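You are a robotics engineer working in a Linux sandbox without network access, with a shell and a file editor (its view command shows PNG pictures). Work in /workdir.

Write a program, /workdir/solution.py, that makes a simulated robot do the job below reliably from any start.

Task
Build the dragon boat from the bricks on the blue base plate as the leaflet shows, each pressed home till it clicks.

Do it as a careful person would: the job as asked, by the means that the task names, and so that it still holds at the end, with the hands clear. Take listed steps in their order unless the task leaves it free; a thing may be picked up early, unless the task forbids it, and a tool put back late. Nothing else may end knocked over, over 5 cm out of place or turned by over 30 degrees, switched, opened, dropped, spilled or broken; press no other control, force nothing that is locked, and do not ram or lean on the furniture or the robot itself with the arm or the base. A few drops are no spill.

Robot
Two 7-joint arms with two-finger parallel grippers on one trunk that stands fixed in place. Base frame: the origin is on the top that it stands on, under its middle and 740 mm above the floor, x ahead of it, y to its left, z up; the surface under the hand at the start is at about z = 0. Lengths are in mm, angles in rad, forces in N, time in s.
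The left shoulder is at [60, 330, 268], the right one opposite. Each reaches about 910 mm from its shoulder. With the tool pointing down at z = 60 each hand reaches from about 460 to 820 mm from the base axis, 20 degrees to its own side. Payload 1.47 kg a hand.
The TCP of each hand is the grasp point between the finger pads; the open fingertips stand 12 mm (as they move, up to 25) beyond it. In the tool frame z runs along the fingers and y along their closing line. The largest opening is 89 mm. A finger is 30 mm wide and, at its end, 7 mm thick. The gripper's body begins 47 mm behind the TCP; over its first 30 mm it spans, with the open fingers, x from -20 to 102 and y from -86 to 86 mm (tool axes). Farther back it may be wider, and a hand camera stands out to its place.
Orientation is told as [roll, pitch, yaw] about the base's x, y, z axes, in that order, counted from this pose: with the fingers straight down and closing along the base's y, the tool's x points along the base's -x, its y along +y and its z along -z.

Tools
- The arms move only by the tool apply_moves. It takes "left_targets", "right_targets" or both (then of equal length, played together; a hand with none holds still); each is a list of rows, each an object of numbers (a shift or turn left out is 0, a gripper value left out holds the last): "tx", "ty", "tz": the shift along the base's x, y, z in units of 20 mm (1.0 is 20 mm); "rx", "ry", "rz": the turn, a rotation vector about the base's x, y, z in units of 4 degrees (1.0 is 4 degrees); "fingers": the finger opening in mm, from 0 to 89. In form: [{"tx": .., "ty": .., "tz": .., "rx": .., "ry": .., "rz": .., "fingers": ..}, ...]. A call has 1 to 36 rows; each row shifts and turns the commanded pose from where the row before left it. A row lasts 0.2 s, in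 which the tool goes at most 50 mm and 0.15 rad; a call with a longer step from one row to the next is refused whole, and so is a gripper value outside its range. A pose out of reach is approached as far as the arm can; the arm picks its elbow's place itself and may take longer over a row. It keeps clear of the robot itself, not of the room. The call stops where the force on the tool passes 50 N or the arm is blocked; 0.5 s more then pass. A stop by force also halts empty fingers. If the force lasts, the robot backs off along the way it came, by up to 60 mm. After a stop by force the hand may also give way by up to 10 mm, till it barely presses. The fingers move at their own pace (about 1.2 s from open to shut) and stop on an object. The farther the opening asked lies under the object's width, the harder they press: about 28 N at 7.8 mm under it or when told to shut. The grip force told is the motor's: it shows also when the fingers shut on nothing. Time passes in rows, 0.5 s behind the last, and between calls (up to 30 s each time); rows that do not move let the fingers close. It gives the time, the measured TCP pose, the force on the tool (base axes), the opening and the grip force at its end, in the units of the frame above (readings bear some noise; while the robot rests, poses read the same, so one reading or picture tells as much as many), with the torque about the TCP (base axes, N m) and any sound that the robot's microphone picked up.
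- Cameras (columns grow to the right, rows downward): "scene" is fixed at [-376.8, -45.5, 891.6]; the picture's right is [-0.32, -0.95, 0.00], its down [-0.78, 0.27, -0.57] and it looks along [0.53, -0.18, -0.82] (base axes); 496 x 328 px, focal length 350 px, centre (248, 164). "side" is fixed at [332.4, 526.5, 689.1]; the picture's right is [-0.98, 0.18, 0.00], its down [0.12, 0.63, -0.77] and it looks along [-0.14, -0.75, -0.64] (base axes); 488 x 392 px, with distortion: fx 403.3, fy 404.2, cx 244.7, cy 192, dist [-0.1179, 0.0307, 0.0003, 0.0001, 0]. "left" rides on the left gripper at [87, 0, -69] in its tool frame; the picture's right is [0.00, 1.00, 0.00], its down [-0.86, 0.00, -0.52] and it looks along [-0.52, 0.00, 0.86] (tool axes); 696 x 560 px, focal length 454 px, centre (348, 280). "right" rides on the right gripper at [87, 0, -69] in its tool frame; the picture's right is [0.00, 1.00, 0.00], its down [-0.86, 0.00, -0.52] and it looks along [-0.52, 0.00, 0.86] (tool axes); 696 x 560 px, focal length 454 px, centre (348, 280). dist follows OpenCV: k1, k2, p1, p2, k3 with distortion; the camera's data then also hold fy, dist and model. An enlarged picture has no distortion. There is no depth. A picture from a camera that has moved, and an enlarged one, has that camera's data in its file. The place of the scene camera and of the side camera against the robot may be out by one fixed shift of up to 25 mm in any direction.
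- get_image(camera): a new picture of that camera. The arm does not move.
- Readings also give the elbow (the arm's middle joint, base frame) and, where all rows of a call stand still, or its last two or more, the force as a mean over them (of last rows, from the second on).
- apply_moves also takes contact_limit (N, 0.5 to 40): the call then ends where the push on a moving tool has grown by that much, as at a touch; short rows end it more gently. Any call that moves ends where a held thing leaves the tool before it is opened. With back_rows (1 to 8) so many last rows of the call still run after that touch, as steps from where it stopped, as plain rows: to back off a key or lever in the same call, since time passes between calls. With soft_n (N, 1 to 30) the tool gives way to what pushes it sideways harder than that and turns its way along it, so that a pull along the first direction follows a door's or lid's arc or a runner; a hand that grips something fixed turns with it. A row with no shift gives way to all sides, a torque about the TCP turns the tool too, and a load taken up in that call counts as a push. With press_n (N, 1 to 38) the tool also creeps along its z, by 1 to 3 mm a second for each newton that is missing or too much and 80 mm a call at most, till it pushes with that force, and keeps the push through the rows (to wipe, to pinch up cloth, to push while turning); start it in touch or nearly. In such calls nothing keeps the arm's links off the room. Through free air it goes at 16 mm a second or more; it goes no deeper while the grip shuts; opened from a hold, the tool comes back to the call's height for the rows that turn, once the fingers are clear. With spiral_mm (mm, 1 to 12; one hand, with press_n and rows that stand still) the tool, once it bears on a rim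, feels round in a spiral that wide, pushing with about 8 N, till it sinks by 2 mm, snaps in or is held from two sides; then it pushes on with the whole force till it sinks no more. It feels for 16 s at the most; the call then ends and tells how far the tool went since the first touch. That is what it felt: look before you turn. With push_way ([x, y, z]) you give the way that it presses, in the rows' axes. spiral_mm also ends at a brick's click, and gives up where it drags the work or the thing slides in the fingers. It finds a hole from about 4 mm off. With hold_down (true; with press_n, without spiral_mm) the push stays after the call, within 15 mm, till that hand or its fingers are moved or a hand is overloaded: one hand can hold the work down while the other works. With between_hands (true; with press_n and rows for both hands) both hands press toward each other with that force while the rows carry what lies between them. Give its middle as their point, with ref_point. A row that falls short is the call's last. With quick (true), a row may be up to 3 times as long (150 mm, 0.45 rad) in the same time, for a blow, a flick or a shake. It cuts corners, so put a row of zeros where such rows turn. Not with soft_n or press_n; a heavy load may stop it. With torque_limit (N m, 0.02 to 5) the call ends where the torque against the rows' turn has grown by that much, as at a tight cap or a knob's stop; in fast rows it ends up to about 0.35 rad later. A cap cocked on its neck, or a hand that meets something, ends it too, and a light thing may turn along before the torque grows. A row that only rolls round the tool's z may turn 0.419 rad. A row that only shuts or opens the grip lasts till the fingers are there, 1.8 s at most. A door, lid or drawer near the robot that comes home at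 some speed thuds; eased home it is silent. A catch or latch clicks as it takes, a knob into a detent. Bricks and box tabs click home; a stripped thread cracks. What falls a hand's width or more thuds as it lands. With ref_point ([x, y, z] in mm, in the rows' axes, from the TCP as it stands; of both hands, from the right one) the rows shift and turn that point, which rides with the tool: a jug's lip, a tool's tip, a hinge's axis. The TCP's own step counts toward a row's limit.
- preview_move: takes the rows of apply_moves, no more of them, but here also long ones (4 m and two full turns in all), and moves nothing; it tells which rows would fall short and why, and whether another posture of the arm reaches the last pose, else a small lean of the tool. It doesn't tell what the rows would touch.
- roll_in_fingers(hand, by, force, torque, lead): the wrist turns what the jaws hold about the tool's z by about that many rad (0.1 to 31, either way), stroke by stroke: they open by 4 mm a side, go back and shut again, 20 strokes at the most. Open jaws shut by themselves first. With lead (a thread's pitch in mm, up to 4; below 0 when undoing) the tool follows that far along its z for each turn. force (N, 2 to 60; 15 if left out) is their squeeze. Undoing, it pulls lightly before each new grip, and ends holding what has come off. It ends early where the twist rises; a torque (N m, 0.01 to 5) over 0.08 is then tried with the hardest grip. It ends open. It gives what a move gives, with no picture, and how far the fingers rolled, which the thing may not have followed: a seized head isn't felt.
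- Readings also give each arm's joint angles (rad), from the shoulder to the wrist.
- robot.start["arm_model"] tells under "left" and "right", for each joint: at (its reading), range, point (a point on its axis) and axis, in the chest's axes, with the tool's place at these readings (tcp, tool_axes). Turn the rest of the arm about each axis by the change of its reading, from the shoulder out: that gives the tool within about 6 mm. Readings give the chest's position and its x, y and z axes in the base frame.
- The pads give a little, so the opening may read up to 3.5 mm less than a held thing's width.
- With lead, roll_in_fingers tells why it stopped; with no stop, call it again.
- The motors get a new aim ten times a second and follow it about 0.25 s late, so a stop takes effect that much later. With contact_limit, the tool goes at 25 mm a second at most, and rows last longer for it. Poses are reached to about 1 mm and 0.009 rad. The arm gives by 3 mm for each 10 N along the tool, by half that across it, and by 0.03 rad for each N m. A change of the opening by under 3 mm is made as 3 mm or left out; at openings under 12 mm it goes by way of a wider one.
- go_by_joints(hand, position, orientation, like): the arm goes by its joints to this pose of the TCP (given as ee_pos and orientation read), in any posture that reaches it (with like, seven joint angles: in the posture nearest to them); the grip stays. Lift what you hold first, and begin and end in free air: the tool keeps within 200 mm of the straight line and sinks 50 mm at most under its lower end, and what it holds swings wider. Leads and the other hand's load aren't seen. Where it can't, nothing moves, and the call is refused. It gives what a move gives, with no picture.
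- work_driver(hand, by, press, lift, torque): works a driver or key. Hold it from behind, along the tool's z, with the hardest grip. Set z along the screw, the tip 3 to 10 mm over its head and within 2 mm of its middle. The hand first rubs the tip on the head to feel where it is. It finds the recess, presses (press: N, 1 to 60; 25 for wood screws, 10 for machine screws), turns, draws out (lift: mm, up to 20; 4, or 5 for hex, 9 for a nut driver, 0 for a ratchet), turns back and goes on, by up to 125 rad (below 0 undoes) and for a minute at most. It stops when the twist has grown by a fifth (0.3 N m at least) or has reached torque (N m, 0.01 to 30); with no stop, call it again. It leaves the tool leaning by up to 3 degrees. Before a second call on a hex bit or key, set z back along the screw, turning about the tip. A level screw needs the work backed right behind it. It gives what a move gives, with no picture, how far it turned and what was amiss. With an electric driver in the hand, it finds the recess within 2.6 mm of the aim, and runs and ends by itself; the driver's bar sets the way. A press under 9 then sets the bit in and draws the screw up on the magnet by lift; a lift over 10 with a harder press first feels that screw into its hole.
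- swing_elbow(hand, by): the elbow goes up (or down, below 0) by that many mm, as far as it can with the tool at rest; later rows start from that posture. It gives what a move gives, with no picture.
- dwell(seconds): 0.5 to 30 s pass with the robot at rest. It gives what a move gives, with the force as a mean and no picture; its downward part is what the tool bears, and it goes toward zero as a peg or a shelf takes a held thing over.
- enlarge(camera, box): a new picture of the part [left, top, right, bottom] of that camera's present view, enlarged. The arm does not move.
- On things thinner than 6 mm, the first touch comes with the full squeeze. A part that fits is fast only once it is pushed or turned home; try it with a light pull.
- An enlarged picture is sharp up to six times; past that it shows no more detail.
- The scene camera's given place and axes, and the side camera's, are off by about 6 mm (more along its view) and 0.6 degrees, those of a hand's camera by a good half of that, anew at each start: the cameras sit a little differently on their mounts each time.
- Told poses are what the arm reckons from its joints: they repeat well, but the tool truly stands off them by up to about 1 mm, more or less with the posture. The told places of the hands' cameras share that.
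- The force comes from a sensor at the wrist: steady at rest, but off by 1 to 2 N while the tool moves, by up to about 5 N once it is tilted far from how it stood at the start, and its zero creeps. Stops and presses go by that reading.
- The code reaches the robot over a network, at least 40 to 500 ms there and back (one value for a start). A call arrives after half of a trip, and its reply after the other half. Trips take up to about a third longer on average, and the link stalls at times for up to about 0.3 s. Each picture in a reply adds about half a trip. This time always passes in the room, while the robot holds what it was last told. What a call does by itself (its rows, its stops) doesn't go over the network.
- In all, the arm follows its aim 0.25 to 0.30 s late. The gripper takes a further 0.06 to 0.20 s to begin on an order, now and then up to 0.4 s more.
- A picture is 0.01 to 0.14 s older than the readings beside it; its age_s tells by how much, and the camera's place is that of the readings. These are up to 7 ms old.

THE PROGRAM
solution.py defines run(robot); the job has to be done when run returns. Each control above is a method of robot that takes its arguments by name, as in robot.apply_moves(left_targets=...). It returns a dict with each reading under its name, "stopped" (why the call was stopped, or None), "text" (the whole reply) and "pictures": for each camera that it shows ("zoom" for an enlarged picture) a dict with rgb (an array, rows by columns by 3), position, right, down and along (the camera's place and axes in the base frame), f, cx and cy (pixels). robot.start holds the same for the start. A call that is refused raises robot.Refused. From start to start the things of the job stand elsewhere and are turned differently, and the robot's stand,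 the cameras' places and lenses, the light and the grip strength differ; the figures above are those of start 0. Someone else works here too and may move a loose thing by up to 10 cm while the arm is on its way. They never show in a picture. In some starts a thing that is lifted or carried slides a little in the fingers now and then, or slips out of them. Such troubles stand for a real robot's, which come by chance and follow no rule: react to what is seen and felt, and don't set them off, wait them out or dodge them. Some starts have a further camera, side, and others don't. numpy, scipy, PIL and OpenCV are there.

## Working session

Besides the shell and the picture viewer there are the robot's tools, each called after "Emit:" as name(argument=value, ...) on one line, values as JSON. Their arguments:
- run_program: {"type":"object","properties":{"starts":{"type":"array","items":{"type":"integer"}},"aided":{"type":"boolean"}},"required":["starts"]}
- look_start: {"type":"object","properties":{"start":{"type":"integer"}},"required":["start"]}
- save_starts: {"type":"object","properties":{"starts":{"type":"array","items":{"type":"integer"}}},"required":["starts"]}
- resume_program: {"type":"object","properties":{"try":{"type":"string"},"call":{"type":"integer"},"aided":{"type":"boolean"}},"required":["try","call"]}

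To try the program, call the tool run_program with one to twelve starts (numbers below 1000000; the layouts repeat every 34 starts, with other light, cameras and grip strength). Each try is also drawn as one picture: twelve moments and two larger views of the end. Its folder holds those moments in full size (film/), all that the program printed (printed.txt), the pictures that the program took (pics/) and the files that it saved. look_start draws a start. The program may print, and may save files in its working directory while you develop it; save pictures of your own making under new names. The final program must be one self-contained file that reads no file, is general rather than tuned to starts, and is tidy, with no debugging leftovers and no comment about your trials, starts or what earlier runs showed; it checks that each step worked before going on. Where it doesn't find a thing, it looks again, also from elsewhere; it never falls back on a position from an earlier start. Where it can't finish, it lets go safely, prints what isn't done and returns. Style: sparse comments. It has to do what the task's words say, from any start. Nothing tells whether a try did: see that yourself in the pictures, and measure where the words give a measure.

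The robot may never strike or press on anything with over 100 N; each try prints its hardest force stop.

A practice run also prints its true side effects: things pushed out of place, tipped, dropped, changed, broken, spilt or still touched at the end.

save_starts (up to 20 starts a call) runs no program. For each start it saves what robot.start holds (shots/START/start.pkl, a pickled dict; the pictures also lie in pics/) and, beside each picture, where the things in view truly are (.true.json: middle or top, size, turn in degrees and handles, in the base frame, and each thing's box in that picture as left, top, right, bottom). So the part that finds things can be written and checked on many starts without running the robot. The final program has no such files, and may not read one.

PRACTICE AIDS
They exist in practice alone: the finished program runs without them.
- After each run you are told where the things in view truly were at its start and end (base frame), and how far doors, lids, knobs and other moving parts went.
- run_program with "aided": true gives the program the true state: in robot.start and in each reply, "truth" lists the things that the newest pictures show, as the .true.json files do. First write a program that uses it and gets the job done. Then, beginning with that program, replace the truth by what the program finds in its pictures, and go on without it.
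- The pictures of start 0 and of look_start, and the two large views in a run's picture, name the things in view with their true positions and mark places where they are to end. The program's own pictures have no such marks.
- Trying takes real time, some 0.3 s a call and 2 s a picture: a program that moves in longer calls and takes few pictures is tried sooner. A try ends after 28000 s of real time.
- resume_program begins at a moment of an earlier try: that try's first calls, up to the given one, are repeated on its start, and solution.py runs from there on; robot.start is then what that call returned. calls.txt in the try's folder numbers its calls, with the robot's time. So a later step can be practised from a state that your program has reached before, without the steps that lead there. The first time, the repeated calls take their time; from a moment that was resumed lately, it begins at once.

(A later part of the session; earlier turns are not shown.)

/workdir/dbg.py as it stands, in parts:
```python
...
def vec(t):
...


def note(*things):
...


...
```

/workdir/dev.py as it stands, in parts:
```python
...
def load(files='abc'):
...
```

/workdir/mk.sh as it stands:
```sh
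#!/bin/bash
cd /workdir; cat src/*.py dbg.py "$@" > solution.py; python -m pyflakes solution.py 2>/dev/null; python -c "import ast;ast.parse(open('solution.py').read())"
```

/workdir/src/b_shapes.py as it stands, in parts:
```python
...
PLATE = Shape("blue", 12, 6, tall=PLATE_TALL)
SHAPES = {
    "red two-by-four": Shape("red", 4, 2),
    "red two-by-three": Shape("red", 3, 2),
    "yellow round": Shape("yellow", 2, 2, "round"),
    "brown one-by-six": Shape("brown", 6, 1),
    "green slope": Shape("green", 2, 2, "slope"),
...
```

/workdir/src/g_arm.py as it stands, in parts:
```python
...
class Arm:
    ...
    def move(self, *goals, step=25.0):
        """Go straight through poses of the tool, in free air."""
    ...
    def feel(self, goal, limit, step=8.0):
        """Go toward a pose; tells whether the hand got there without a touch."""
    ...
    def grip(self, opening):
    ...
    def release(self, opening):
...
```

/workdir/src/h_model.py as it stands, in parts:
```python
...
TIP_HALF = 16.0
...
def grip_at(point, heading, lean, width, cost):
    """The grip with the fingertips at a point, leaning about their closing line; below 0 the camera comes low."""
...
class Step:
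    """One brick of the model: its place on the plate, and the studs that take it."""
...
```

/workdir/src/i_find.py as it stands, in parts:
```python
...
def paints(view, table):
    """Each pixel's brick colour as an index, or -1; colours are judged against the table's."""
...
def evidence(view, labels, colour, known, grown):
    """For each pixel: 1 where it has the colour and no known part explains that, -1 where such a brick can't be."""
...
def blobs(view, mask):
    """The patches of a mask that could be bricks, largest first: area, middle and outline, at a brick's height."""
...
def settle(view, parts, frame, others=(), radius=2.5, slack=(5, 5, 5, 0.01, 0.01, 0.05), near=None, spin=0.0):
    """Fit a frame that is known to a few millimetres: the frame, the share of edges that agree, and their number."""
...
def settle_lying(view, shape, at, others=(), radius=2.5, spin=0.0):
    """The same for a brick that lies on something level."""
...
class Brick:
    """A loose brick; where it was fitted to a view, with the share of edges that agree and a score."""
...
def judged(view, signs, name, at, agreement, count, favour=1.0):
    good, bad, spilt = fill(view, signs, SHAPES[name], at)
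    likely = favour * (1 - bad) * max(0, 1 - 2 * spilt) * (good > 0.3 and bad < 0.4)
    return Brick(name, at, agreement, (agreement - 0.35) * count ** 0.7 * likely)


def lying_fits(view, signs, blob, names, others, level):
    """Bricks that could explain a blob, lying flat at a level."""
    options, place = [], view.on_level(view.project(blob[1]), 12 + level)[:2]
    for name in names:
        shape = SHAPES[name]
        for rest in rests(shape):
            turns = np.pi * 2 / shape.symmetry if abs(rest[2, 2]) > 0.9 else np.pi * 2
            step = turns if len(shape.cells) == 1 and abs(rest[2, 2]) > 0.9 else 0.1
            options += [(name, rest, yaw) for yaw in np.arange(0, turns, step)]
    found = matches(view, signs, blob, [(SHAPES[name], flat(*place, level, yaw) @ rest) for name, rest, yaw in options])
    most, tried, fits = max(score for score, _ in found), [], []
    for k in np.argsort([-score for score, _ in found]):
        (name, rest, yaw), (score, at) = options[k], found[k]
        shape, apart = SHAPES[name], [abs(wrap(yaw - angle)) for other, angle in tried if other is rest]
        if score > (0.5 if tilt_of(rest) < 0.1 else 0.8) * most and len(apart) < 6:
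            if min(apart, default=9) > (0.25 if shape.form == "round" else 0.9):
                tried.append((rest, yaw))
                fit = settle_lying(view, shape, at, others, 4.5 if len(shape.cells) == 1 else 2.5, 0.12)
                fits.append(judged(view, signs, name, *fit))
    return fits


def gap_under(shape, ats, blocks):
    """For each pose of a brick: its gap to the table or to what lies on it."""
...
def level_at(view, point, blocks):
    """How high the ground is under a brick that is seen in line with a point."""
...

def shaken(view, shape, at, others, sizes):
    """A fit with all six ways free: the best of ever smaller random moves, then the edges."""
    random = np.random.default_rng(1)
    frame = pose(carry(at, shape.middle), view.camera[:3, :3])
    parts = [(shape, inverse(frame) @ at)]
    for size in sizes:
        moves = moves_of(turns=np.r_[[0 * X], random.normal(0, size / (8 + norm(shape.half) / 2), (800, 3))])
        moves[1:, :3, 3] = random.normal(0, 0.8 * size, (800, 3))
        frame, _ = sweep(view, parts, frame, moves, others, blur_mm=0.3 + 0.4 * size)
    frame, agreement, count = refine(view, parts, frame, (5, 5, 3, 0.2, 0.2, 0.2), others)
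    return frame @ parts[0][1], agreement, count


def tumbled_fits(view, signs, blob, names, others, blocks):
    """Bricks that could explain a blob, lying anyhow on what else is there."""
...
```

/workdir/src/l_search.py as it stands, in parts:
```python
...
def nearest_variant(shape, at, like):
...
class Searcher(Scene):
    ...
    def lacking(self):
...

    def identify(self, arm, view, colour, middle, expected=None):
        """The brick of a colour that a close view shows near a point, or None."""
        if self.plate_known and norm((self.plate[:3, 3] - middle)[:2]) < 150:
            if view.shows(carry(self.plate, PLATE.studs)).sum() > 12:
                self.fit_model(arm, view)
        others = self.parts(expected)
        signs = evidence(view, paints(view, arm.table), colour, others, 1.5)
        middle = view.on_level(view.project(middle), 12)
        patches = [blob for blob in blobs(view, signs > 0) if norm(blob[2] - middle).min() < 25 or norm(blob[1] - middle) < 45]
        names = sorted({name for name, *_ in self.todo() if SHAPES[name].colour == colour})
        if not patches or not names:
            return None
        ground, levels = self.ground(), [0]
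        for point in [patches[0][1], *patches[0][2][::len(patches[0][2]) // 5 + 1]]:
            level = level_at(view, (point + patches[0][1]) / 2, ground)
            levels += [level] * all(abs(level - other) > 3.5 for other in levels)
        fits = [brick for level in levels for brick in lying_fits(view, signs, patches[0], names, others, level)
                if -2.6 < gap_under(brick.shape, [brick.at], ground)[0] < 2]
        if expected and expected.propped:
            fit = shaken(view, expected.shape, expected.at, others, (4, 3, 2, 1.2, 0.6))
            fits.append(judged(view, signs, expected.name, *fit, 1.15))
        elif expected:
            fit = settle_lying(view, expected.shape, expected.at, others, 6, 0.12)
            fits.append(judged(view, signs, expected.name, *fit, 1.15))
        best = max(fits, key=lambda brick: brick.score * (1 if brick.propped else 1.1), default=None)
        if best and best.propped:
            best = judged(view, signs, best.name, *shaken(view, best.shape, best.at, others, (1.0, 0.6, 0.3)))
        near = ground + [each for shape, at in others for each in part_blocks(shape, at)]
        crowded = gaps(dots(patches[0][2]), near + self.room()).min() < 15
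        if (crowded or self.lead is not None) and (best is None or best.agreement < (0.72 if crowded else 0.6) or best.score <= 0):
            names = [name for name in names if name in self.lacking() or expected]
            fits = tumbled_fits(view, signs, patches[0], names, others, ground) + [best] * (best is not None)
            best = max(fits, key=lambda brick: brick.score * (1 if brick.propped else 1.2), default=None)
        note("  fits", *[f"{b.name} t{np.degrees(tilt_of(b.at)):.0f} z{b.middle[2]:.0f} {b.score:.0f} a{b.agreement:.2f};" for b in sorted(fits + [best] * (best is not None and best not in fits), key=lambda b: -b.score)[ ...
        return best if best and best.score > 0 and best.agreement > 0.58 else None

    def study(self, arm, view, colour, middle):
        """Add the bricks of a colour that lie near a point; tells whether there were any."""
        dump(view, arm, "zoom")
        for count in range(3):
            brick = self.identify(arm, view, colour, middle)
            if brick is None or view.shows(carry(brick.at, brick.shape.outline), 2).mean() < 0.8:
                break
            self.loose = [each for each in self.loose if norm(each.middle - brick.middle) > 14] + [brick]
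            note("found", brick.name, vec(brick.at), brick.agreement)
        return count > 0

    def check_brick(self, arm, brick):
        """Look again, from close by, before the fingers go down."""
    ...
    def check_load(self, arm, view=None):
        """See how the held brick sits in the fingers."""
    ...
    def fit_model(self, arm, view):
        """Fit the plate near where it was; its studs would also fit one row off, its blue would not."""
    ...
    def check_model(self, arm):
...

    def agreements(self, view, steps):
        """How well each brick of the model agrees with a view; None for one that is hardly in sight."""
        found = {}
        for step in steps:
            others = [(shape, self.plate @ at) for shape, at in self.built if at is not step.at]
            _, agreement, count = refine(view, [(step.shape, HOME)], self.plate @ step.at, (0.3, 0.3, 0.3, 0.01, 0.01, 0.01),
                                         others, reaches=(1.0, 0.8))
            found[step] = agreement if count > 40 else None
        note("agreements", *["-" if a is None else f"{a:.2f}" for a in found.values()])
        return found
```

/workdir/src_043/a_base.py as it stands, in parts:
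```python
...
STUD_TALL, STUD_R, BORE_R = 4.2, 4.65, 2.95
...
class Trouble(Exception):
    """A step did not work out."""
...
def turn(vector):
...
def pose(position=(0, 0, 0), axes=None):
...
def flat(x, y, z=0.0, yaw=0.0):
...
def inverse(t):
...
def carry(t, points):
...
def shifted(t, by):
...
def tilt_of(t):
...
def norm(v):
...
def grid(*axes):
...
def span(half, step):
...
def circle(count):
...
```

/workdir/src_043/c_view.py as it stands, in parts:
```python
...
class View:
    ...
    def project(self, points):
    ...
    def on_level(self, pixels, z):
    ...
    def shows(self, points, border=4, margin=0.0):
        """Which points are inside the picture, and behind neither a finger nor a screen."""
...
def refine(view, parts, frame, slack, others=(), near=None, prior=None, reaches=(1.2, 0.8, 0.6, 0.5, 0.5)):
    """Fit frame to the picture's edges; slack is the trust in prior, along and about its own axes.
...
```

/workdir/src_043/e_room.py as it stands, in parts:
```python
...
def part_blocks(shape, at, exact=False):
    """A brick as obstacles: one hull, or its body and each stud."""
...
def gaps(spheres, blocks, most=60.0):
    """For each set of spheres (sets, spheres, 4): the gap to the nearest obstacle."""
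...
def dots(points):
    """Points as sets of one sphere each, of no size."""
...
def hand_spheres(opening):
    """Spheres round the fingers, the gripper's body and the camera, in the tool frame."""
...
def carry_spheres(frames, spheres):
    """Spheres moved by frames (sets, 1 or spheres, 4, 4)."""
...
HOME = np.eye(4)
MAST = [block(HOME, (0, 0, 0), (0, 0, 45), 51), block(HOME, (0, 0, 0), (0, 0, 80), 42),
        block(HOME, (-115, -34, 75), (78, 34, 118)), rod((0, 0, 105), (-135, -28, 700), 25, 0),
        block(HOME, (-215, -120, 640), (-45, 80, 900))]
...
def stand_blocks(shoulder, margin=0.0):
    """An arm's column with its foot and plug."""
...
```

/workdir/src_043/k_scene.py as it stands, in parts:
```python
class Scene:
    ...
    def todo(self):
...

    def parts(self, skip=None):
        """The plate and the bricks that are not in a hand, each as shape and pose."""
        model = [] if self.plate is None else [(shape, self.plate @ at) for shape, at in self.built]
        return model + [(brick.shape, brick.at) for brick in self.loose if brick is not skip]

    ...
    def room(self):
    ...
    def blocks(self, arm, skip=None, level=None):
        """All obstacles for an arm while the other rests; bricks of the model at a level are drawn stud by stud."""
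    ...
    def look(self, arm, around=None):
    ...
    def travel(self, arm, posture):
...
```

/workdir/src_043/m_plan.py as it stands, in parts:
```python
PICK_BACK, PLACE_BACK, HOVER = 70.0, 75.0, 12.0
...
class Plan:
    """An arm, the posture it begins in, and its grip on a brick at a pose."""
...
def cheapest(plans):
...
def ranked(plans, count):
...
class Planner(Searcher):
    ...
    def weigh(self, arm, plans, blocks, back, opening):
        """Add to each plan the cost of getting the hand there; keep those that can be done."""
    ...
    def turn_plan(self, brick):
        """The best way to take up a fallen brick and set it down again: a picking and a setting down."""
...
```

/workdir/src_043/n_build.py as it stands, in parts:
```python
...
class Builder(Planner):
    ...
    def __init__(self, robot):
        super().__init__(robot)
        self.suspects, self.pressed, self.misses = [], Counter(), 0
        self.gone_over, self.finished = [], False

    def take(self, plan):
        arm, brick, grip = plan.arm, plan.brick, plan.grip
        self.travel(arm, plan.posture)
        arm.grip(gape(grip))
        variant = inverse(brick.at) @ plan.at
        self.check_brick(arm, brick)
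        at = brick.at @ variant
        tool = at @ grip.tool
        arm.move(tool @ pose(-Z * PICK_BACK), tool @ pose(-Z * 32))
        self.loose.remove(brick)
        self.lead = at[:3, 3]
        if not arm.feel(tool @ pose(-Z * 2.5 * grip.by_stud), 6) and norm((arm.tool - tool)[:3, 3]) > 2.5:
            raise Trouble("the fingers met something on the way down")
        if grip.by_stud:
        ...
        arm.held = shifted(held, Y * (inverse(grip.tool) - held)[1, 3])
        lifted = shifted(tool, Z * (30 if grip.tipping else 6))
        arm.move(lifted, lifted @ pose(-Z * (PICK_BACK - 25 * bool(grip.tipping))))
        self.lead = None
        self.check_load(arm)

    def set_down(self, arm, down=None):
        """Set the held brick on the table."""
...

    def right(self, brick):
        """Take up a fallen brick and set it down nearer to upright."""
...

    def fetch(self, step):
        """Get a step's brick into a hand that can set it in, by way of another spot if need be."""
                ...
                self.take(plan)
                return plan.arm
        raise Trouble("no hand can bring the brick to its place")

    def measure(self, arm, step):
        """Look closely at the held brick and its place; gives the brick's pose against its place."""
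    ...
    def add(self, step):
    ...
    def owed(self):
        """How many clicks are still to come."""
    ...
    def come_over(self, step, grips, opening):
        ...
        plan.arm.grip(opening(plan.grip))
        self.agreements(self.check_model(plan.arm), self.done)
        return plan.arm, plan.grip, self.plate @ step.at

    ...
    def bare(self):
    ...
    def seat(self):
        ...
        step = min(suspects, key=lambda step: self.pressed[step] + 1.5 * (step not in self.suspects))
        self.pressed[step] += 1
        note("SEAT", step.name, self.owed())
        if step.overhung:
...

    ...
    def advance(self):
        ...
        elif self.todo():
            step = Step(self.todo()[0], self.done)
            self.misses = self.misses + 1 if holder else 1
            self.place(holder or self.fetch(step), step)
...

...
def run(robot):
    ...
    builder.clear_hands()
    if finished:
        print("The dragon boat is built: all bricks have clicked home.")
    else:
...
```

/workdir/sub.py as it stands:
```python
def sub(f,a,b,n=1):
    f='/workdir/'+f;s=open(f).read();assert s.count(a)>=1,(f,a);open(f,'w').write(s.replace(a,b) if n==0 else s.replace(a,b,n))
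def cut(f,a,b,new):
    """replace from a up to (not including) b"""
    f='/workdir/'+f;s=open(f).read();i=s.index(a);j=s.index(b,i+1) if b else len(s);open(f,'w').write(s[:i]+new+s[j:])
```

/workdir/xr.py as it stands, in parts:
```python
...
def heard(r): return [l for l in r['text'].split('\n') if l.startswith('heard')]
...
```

View /workdir/o.png

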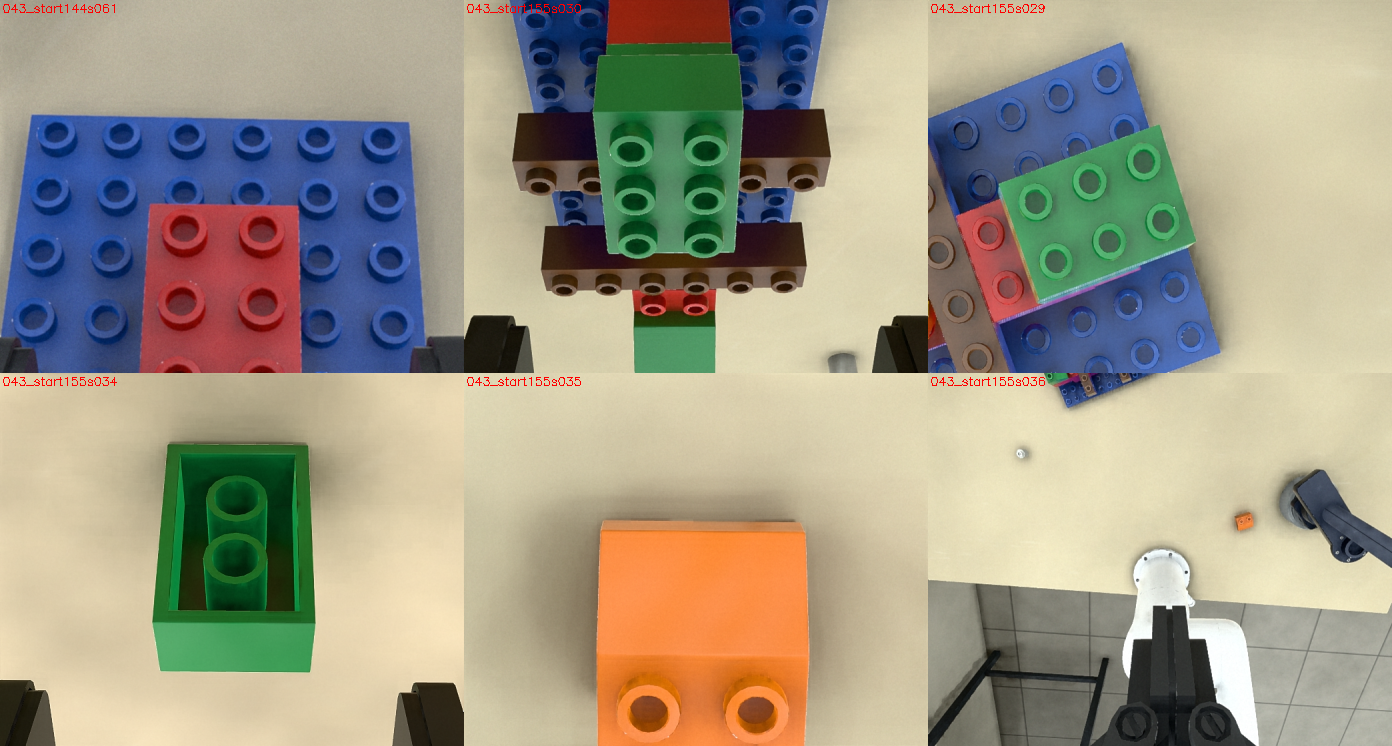

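```bash
cd /workdir && python - <<'E'
from sub import *
cut('src/l_search.py','''    def identify(self''','''    def study(self''','''    def identify(self, arm, view, colour, middle, expected=None):
        """The brick of a colour that a close view shows near a point, or None."""
        if self.plate_known and norm((self.plate[:3, 3] - middle)[:2]) < 150:
            if view.shows(carry(self.plate, PLATE.studs)).sum() > 12:
                self.fit_model(arm, view)
        others, ground = self.parts(expected), self.ground()
        signs = evidence(view, paints(view, arm.table), colour, others, 1.5)
        middle = view.on_level(view.project(middle), 12)
        blob = next((blob for blob in blobs(view, signs > 0)
                     if norm(blob[2] - middle).min() < 25 or norm(blob[1] - middle) < 45), None)
        names = sorted({name for name, *_ in self.todo() if SHAPES[name].colour == colour})
        if blob is None or not names:
            return None
        fits = [brick for level in levels_under(view, blob, ground) for brick in lying_fits(view, signs, blob, names, others, level)
                if -2.6 < gap_under(brick.shape, [brick.at], ground)[0] < 2]
        raised = sorted((brick for brick in fits if brick.propped), key=lambda brick: -brick.score)[:3]
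        step = self.next_step()
        if raised and step.name in names:
            raised.append(Brick(step.name, self.plate @ step.at @ pose(Z * STUD_TALL)))
        fits += [judged(view, signs, brick.name, *shaken(view, brick.shape, brick.at, others, (2, 1.2, 0.6, 0.3))) for brick in raised]
        if expected and expected.propped:
            fit = shaken(view, expected.shape, expected.at, others, (4, 3, 2, 1.2, 0.6))
            fits.append(judged(view, signs, expected.name, *fit, 1.15))
        elif expected:
            fit = settle_lying(view, expected.shape, expected.at, others, 6, 0.12)
            fits.append(judged(view, signs, expected.name, *fit, 1.15))
        best = likeliest(fits)
        near = ground + self.room() + [each for shape, at in others for each in part_blocks(shape, at)]
        crowded = gaps(dots(blob[2]), near).min() < 15
        if (crowded or self.lead is not None) and (best is None or best.agreement < (0.72 if crowded else 0.6)):
            names = [name for name in names if name in self.lacking() or expected]
            fits += tumbled_fits(view, signs, blob, names, others, ground)
            best = likeliest(fits)
        note("  fits", *[f"{b.name} t{np.degrees(tilt_of(b.at)):.0f} z{b.middle[2]:.0f} {b.score:.0f} a{b.agreement:.2f};" for b in sorted(fits, key=lambda b: -b.score)[:3]])
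        return best if best and best.agreement > 0.58 else None

''')
sub('src/i_find.py','''def shaken(''','''def levels_under(view, blob, blocks):
    """The heights of the table and of whatever else a blob may lie on."""
    _, middle, outline = blob
    levels = [0]
    for point in [middle, *outline[::len(outline) // 5 + 1]]:
        level = level_at(view, (point + middle) / 2, blocks)
        levels += [level] * all(abs(level - other) > 3.5 for other in levels)
    return levels


def shaken(''')
sub('src/i_find.py','''def lying_fits(''','''def likeliest(fits):
    fits = [brick for brick in fits if brick.score > 0]
    return max(fits, key=lambda brick: brick.score * (1 if brick.propped else 1.2), default=None)


def lying_fits(''')
sub('src/i_find.py','(good > 0.3 and bad < 0.4)','(good > 0.15 + bad and bad < 0.4)')
sub('src/k_scene.py','''    def parts(self''','''    def next_step(self):
        return Step(self.todo()[0], self.done)

    def parts(self''')
cut('src/l_search.py','    def agreements(self',None,'''    def standing(self, view, step, heights):
        """How well a brick of the model agrees with a view, at the best of some heights over its place; 1 if out of sight."""
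        others = [(shape, self.plate @ at) for shape, at in self.built if at is not step.at]
        fits = [refine(view, [(step.shape, HOME)], self.plate @ step.at @ pose(Z * height), (0.5, 0.5, 0.5, 0.03, 0.03, 0.01),
                       others, reaches=(1.2, 1.0, 0.8)) for height in heights]
        note("standing", step.name, *[f"{fit[1]:.2f}/{fit[2]}" for fit in fits])
        return max(agreement if count > 40 else 1 for _, agreement, count in fits)
''')
N='src/n_build.py'
sub(N,'''        lifted = shifted(tool, Z * (30 if grip.tipping else 6))
        arm.move(lifted, lifted @ pose(-Z * (PICK_BACK - 25 * bool(grip.tipping))))
        self.lead = None
        self.check_load(arm)
''','''        if brick.propped and tilt_of(at) < 0.3 and norm((at - self.plate)[:2, 3]) < 130:
            self.work_loose(arm)
        lifted = shifted(pose(tool[:3, 3], arm.aim[:3, :3]), Z * (30 if grip.tipping else 6))
        arm.move(lifted, lifted @ pose(-Z * (PICK_BACK - 25 * bool(grip.tipping))))
        self.lead = None
        self.check_load(arm)

    def work_loose(self, arm):
        """Lift the gripped brick off the model; where the model comes along, lever the brick off the studs."""
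        low, at, shape = arm.aim, arm.tool @ arm.held, arm.load.shape
        for way in (Y, -Y, X, -X, 0 * X):
            arm.shift(Z * 14)
            view = self.look(arm)
            plate, agreement, _ = settle(view, self.built, self.plate, [(shape, view.tool @ arm.held)])
            note("LOOSE", agreement, vec(inverse(self.plate) @ plate))
            if agreement > 0.5 and norm((plate - self.plate)[:3, 3]) < 4:
                return
            arm.feel(low, 3, step=3)
            edge = carry(at, way * np.r_[shape.half, 0])
            arm.feel(pose(edge - Z * 0.5, turn(at[:3, :3] @ np.cross(Z, way) * 0.3)) @ pose(-edge) @ low, 12)
        arm.release(arm.width + 10)
        raise Trouble("the fallen brick would not come off the model")
''')
cut(N,'''    def right(self, brick):''','''    def fetch(self''','''    def drag(self, brick):
        """Draw a brick that can't be gripped out into the open, under shut fingers."""
        plan, shift = self.drag_plan(brick)
        self.lead = brick.middle
        if plan.arm:
            arm, before = plan.arm, brick.middle
            note("DRAG", brick.name, arm.side, plan.cost, shift, vec(plan.grip.tool))
            self.travel(arm, plan.posture)
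            arm.grip(0)
            self.check_brick(arm, brick)
            tool = shifted(plan.grip.tool, brick.middle - before)
            arm.move(tool @ pose(-Z * PICK_BACK), tool @ pose(-Z * 20))
            arm.feel(shifted(tool, -Z * 8), 2, step=1.5)
            arm.feel(shifted(arm.aim, shift - Z * 0.5), 12)
            arm.move(shifted(arm.aim, Z * 10), arm.aim @ pose(-Z * PICK_BACK))
        self.loose.remove(brick)
        raise Trouble("the brick can't be gripped where it lay")

    def right(self, brick):
        """Take up a fallen brick and set it down nearer to upright, unless it has caught on its own studs."""
        step = self.next_step()
        seat = self.plate @ step.at
        misses = carry(inverse(seat) @ nearest_variant(brick.shape, brick.at, seat), step.support) - step.support
        if brick.name == step.name and norm(misses[:, :2]).max() < 2 and misses[:, 2].max() < 9 and not self.pressed[step.entry]:
            note("ADOPT", brick.name, misses.mean(0))
            self.pressed[step.entry], self.suspects = 1, [step]
            self.loose.remove(brick)
            return self.add(step)
        take, down = self.turn_plan(brick)
        if take.arm is None:
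            return self.drag(brick)
        note("TURN", brick.name, take.arm.side, take.cost, take.grip.width, vec(take.at @ take.grip.tool), vec(down.at @ take.grip.tool), take.grip.tipping)
        self.take(take)
        self.set_down(take.arm, down)

''')
sub(N,'''                return plan.arm
        raise Trouble("no hand''','''                return plan.arm
            else:
                self.drag(bricks[0])
        raise Trouble("no hand''')
sub(N,'''        self.agreements(self.check_model(plan.arm), self.done)
''','''        view = self.check_model(plan.arm)
        if self.owed() > 0 and step in self.bare() and self.standing(view, step, (0, 2, 4) if self.pressed[step] < 4 else (0,)) < 0.5:
            self.done.remove(step)
            self.heard["joint"] -= 1
            self.lead = (self.plate @ step.at)[:3, 3]
            raise Trouble(f"the {step.name} brick is not in its place")
''')
sub(N,'''        self.pressed[step] += 1
        note("SEAT"''','''        if self.pressed[step] > 4:
            self.heard["joint"] -= self.owed()
            self.unheard += 1
            raise Trouble("a click is lacking, though all bricks have been pressed again and again")
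        self.pressed[step] += 1
        note("SEAT"''')
sub(N,'''self.suspects, self.pressed, self.misses = [], Counter(), 0''','''self.suspects, self.pressed, self.misses, self.unheard = [], Counter(), 0, 0''')
sub(N,'step = Step(self.todo()[0], self.done)\n            self.misses','step = self.next_step()\n            self.misses')
sub(N,'''    if finished:
        print("The dragon boat is built: all bricks have clicked home.")''','''    if finished and builder.unheard:
        print("All bricks are set in and pressed down, but not every click was heard.")
    elif finished:
        print("The dragon boat is built: all bricks have clicked home.")''')
open('src/m_plan.py','a').write('''
    def drag_plan(self, brick):
        """The best way to put shut fingers on top of a brick, and the shift that takes it into the open."""
        near = MAST + self.room() + [each for part in self.parts(brick) for each in part_blocks(*part)]
        near += [each for arm in self.arms for each in stand_blocks(arm.chain.shoulder)]
        shift = 60 * max(circle(16), key=lambda way: gaps(dots(brick.middle + way * np.arange(15, 90, 10)[:, None]), near).sum())
        points = carry(brick.at, brick.shape.outline)
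        top, plans = points[points[:, 2] > points[:, 2].max() - 1].mean(0), []
        for arm in self.arms:
            grips = [grip_at(carry(flat(*top, heading), -X * np.sign(lean) * (TIP_HALF - 4) * np.cos(lean)), heading, lean, 0.0, 0.0)
                     for heading, lean in grid(np.arange(12) * np.pi / 6, span(0.6, 0.3))]
            found = [Plan(grip.cost, arm, brick, grip) for grip in grips]
            for at in (pose(shift), HOME):
                for plan in found:
                    plan.at = at
                found = self.weigh(arm, found, self.blocks(arm, skip=brick), PICK_BACK, lambda grip: 0)
            plans += found
        return cheapest(plans), shift
''')
E
sed -i 's/-e OVER/-e OVER -e ADOPT -e LOOSE -e DRAG -e standing/' lg2.sh
python t40.py; python t35.py; cat >> t39.py <<'E'
    p,sh=J.drag_plan(b);print(p.arm and p.arm.side,p.cost,sh,p.grip and p.grip.tool[:3,2:].T)
E
python t39.py
```

```text
144/s022 true [370.0, -44.0, 22.0] 0 | (array([370., -45.,  22.]), 0) 3s four t0 z20 34 a0.79; four t0 z20 34 a0.79; four t0 z20 34 a0.79;
144/s025 true [370.0, -44.0, 22.0] 0 | (array([369., -45.,  22.]), 0) 3s four t0 z20 42 a0.87; four t0 z20 41 a0.86; three t0 z20 18 a0.82;
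144/s038 true [370.0, -44.0, 22.0] 0 | (array([370., -45.,  22.]), 0) 3s four t0 z20 42 a0.89; three t0 z20 25 a0.92; three t0 z20 24 a0.91;
144/s061 true [370.0, -44.0, 22.0] 0 | (array([369., -44.,  22.]), 0) 2s four t0 z20 20 a0.78; three t0 z20 19 a0.76; three t0 z19 11 a0.73;
137/s044 true [452.0, 83.0, 6.0] 140 | (array([454.,  83.,   7.]), 140) 2s slope t140 z8 15 a0.80; slope t180 z14 2 a0.42; slope t180 z14 2 a0.42;
155/s044 true [478.0, 81.0, 8.0] 90 | (array([477.,  84.,   8.]), 90) 3s round t88 z10 7 a0.81; round t90 z8 7 a0.77; round t90 z8 5 a0.68;
147/s024 true [337.0, 31.0, 40.0] 2 | (array([337.,  31.,  42.]), 3) 6s round t3 z39 24 a0.89; round t3 z39 24 a0.88; round t3 z39 24 a0.88;
150/s028 true [256.0, 83.0, 40.0] 3 | (array([257.,  84.,  41.]), 3) 5s round t3 z39 26 a0.92; round t3 z39 25 a0.90; round t0 z39 20 a0.78;
155/s030 true [413.0, 70.0, 79.0] 7 | (array([413.,  70.,  81.]), 7) 5s three t7 z79 38 a0.95; three t95 z92 1 a0.37; three t90 z66 0 a0.36;
155/s034 true [251.0, -10.0, 24.0] 90 | (array([251., -11.,  24.]), 90) 2s three t90 z24 19 a0.86; three t90 z24 5 a0.45; three t180 z14 -1 a0.23;
155/s035 true [416.0, 78.0, 57.0] 0 | None 0s []
0 2 23 true [500.0, -306.0, 12.0] 180 | (array([ 498., -303.,   12.]), 180) 2s three t180 z14 15 a0.86; three t90 z16 -0 a0.34; slope t140 z8 -1 a0.28;
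1 2 26 true [293.0, -225.0, 27.0] 137 | (array([ 293., -225.,   26.]), 136) 10s six t136 z28 21 a0.78; six t134 z30 16 a0.66; six t126 z36 11 a0.59;
2 2 32 true [475.0, -141.0, 12.0] 0 | (array([ 476., -139.,   12.]), 0) 3s round t0 z10 16 a0.73; round t0 z10 16 a0.72; round t180 z14 1 a0.41;
3 2 35 true [-25.0, -161.0, 24.0] 90 | (array([ -28., -160.,   24.]), 90) 1s three t90 z24 11 a0.68; three t90 z24 3 a0.43; three t90 z16 -1 a0.31;
4 2 38 true [-56.0, -210.0, 8.0] 90 | (array([ -59., -208.,    8.]), 90) 1s round t90 z8 9 a0.77; round t90 z8 8 a0.74; round t90 z8 5 a0.56;
5 2 41 true [399.0, -289.0, 14.0] 90 | (array([ 397., -286.,   13.]), 90) 9s six t90 z13 13 a0.75; six t91 z14 13 a0.75; six t88 z18 9 a0.61;
6 2 42 true [399.0, -289.0, 14.0] 90 | (array([ 397., -285.,   17.]), 91) 8s six t91 z17 11 a0.72; six t92 z14 11 a0.71; six t90 z8 7 a0.59;
7 2 43 true [290.0, -212.0, 24.0] 90 | None 8s six t80 z49 3 a0.53; six t80 z48 3 a0.54; six t87 z49 -0 a0.26;
8 2 46 true [399.0, -289.0, 14.0] 90 | (array([ 396., -288.,   13.]), 90) 9s six t90 z13 16 a0.79; six t90 z12 13 a0.72; six t110 z21 3 a0.45;
9 9 26 true [377.0, 147.0, 13.0] 175 | (array([375., 144.,  11.]), 175) 9s round t171 z16 7 a0.70; round t175 z13 7 a0.63; round t172 z14 6 a0.64;
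10 9 32 true [184.0, 132.0, 6.0] 140 | (array([179., 128.,   7.]), 140) 2s slope t140 z8 13 a0.79; slope t180 z14 1 a0.38; slope t90 z16 0 a0.37;
11 9 36 true [140.0, 298.0, 8.0] 90 | (array([138., 296.,   8.]), 90) 1s round t90 z8 7 a0.76; round t90 z8 7 a0.76; round t90 z8 4 a0.65;
12 9 39 true [289.0, 119.0, 20.0] 43 | (array([287., 117.,  22.]), 43) 6s round t43 z20 7 a0.67; round t29 z21 3 a0.48; round t125 z29 1 a0.40;
13 9 42 true [241.0, -59.0, 8.0] 90 | None 0s []
14 9 45 true [241.0, -59.0, 8.0] 90 | (array([240., -63.,   8.]), 90) 1s six t90 z8 24 a0.79; six t90 z8 9 a0.53; six t180 z14 -2 a0.29;
15 9 48 true [247.0, 49.0, 16.0] 90 | (array([245.,  47.,  16.]), 90) 2s two t90 z16 8 a0.74; slope t90 z16 5 a0.70; slope t90 z16 2 a0.47;
[453.8   83.92   8.39] [  57.67 -121.38    8.39] [ 0.65 -0.    0.76] [array([ 59.8, 329.8, 268. ]), array([  59.8, -330.2,  268. ])]
0 []
[0, 0]
free 376 [(18, np.float64(31.8)), (19, np.float64(31.8)), (20, np.float64(31.8)), (21, np.float64(31.8)), (30, np.float64(31.8)), (31, np.float64(31.8)), (32, np.float64(31.8)), (33, np.float64(31.8))]
left 0.6666070491777895 [-49.89 -33.33   0.  ] [[  0.     0.    -1.  ]
 [455.1   78.16  50.26]]
[478.27  85.12   7.87] [  12.42 -146.22    7.87] [-0.  1. -0.] [array([ 59.77, 329.82, 268.1 ]), array([  60.03, -330.18,  268.1 ])]
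0 []
[0, 0]
free 186 [(12, np.float64(15.8)), (13, np.float64(15.8)), (14, np.float64(15.8)), (31, np.float64(15.8)), (32, np.float64(15.8)), (33, np.float64(15.8)), (33, 23.4), (34, np.float64(15.8))]
None inf [49.89 33.33  0.  ] None
```

```bash
cd /workdir && python - <<'E'
from sub import *
cut('src/m_plan.py','    def drag_plan',None,'''    def drag_plan(self, brick):
        """The best way to put shut fingers on top of a brick, and the shift that takes it into the open."""
        near = MAST + self.room() + [each for part in self.parts(brick) for each in part_blocks(*part)]
        near += [each for arm in self.arms for each in stand_blocks(arm.chain.shoulder)]
        points = carry(brick.at, brick.shape.outline)
        top, plans = points[points[:, 2] > points[:, 2].max() - 1].mean(0), []
        grips = [grip_at(carry(flat(*top, heading), (-np.sign(lean) * (TIP_HALF - 4) * np.cos(lean), aside, 0)), heading, lean, 0.0, abs(aside))
                 for heading, lean, aside in grid(np.arange(24) * np.pi / 12, span(0.6, 0.3), [0, -4, 4])]
        for arm in self.arms:
            offers = [Plan(grip.cost, arm, brick, grip, HOME) for grip in grips]
            plans += ranked(self.weigh(arm, offers, self.blocks(arm, skip=brick), PICK_BACK, lambda grip: 0), 30)
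        for way in sorted(circle(16), key=lambda way: -gaps(dots(brick.middle + way * np.arange(15, 90, 10)[:, None]), near).sum())[:6]:
            for plan in ranked(plans, None):
                hand = carry_spheres(np.array([[shifted(plan.grip.tool, way * k)] for k in range(10, 70, 10)]), hand_spheres(0))
                if gaps(hand, near).min() > 1:
                    return plan, 60 * way
        return Plan(), None
''')
E
time python t39.py | tail -6
```

```text
[478.27  85.12   7.87] [  12.42 -146.22    7.87] [-0.  1. -0.] [array([ 59.77, 329.82, 268.1 ]), array([  60.03, -330.18,  268.1 ])]
0 []
[0, 0]
free 186 [(12, np.float64(15.8)), (13, np.float64(15.8)), (14, np.float64(15.8)), (31, np.float64(15.8)), (32, np.float64(15.8)), (33, np.float64(15.8)), (33, 23.4), (34, np.float64(15.8))]
left 12.369848973548171 [49.89 33.33  0.  ] [[ -0.49  -0.28  -0.83]
 [483.55  83.56  42.29]]
real	0m10.159s
user	0m10.640s
sys	0m0.112s
```

```bash
cd /workdir && ./mk.sh
```

```text
(no output)
```

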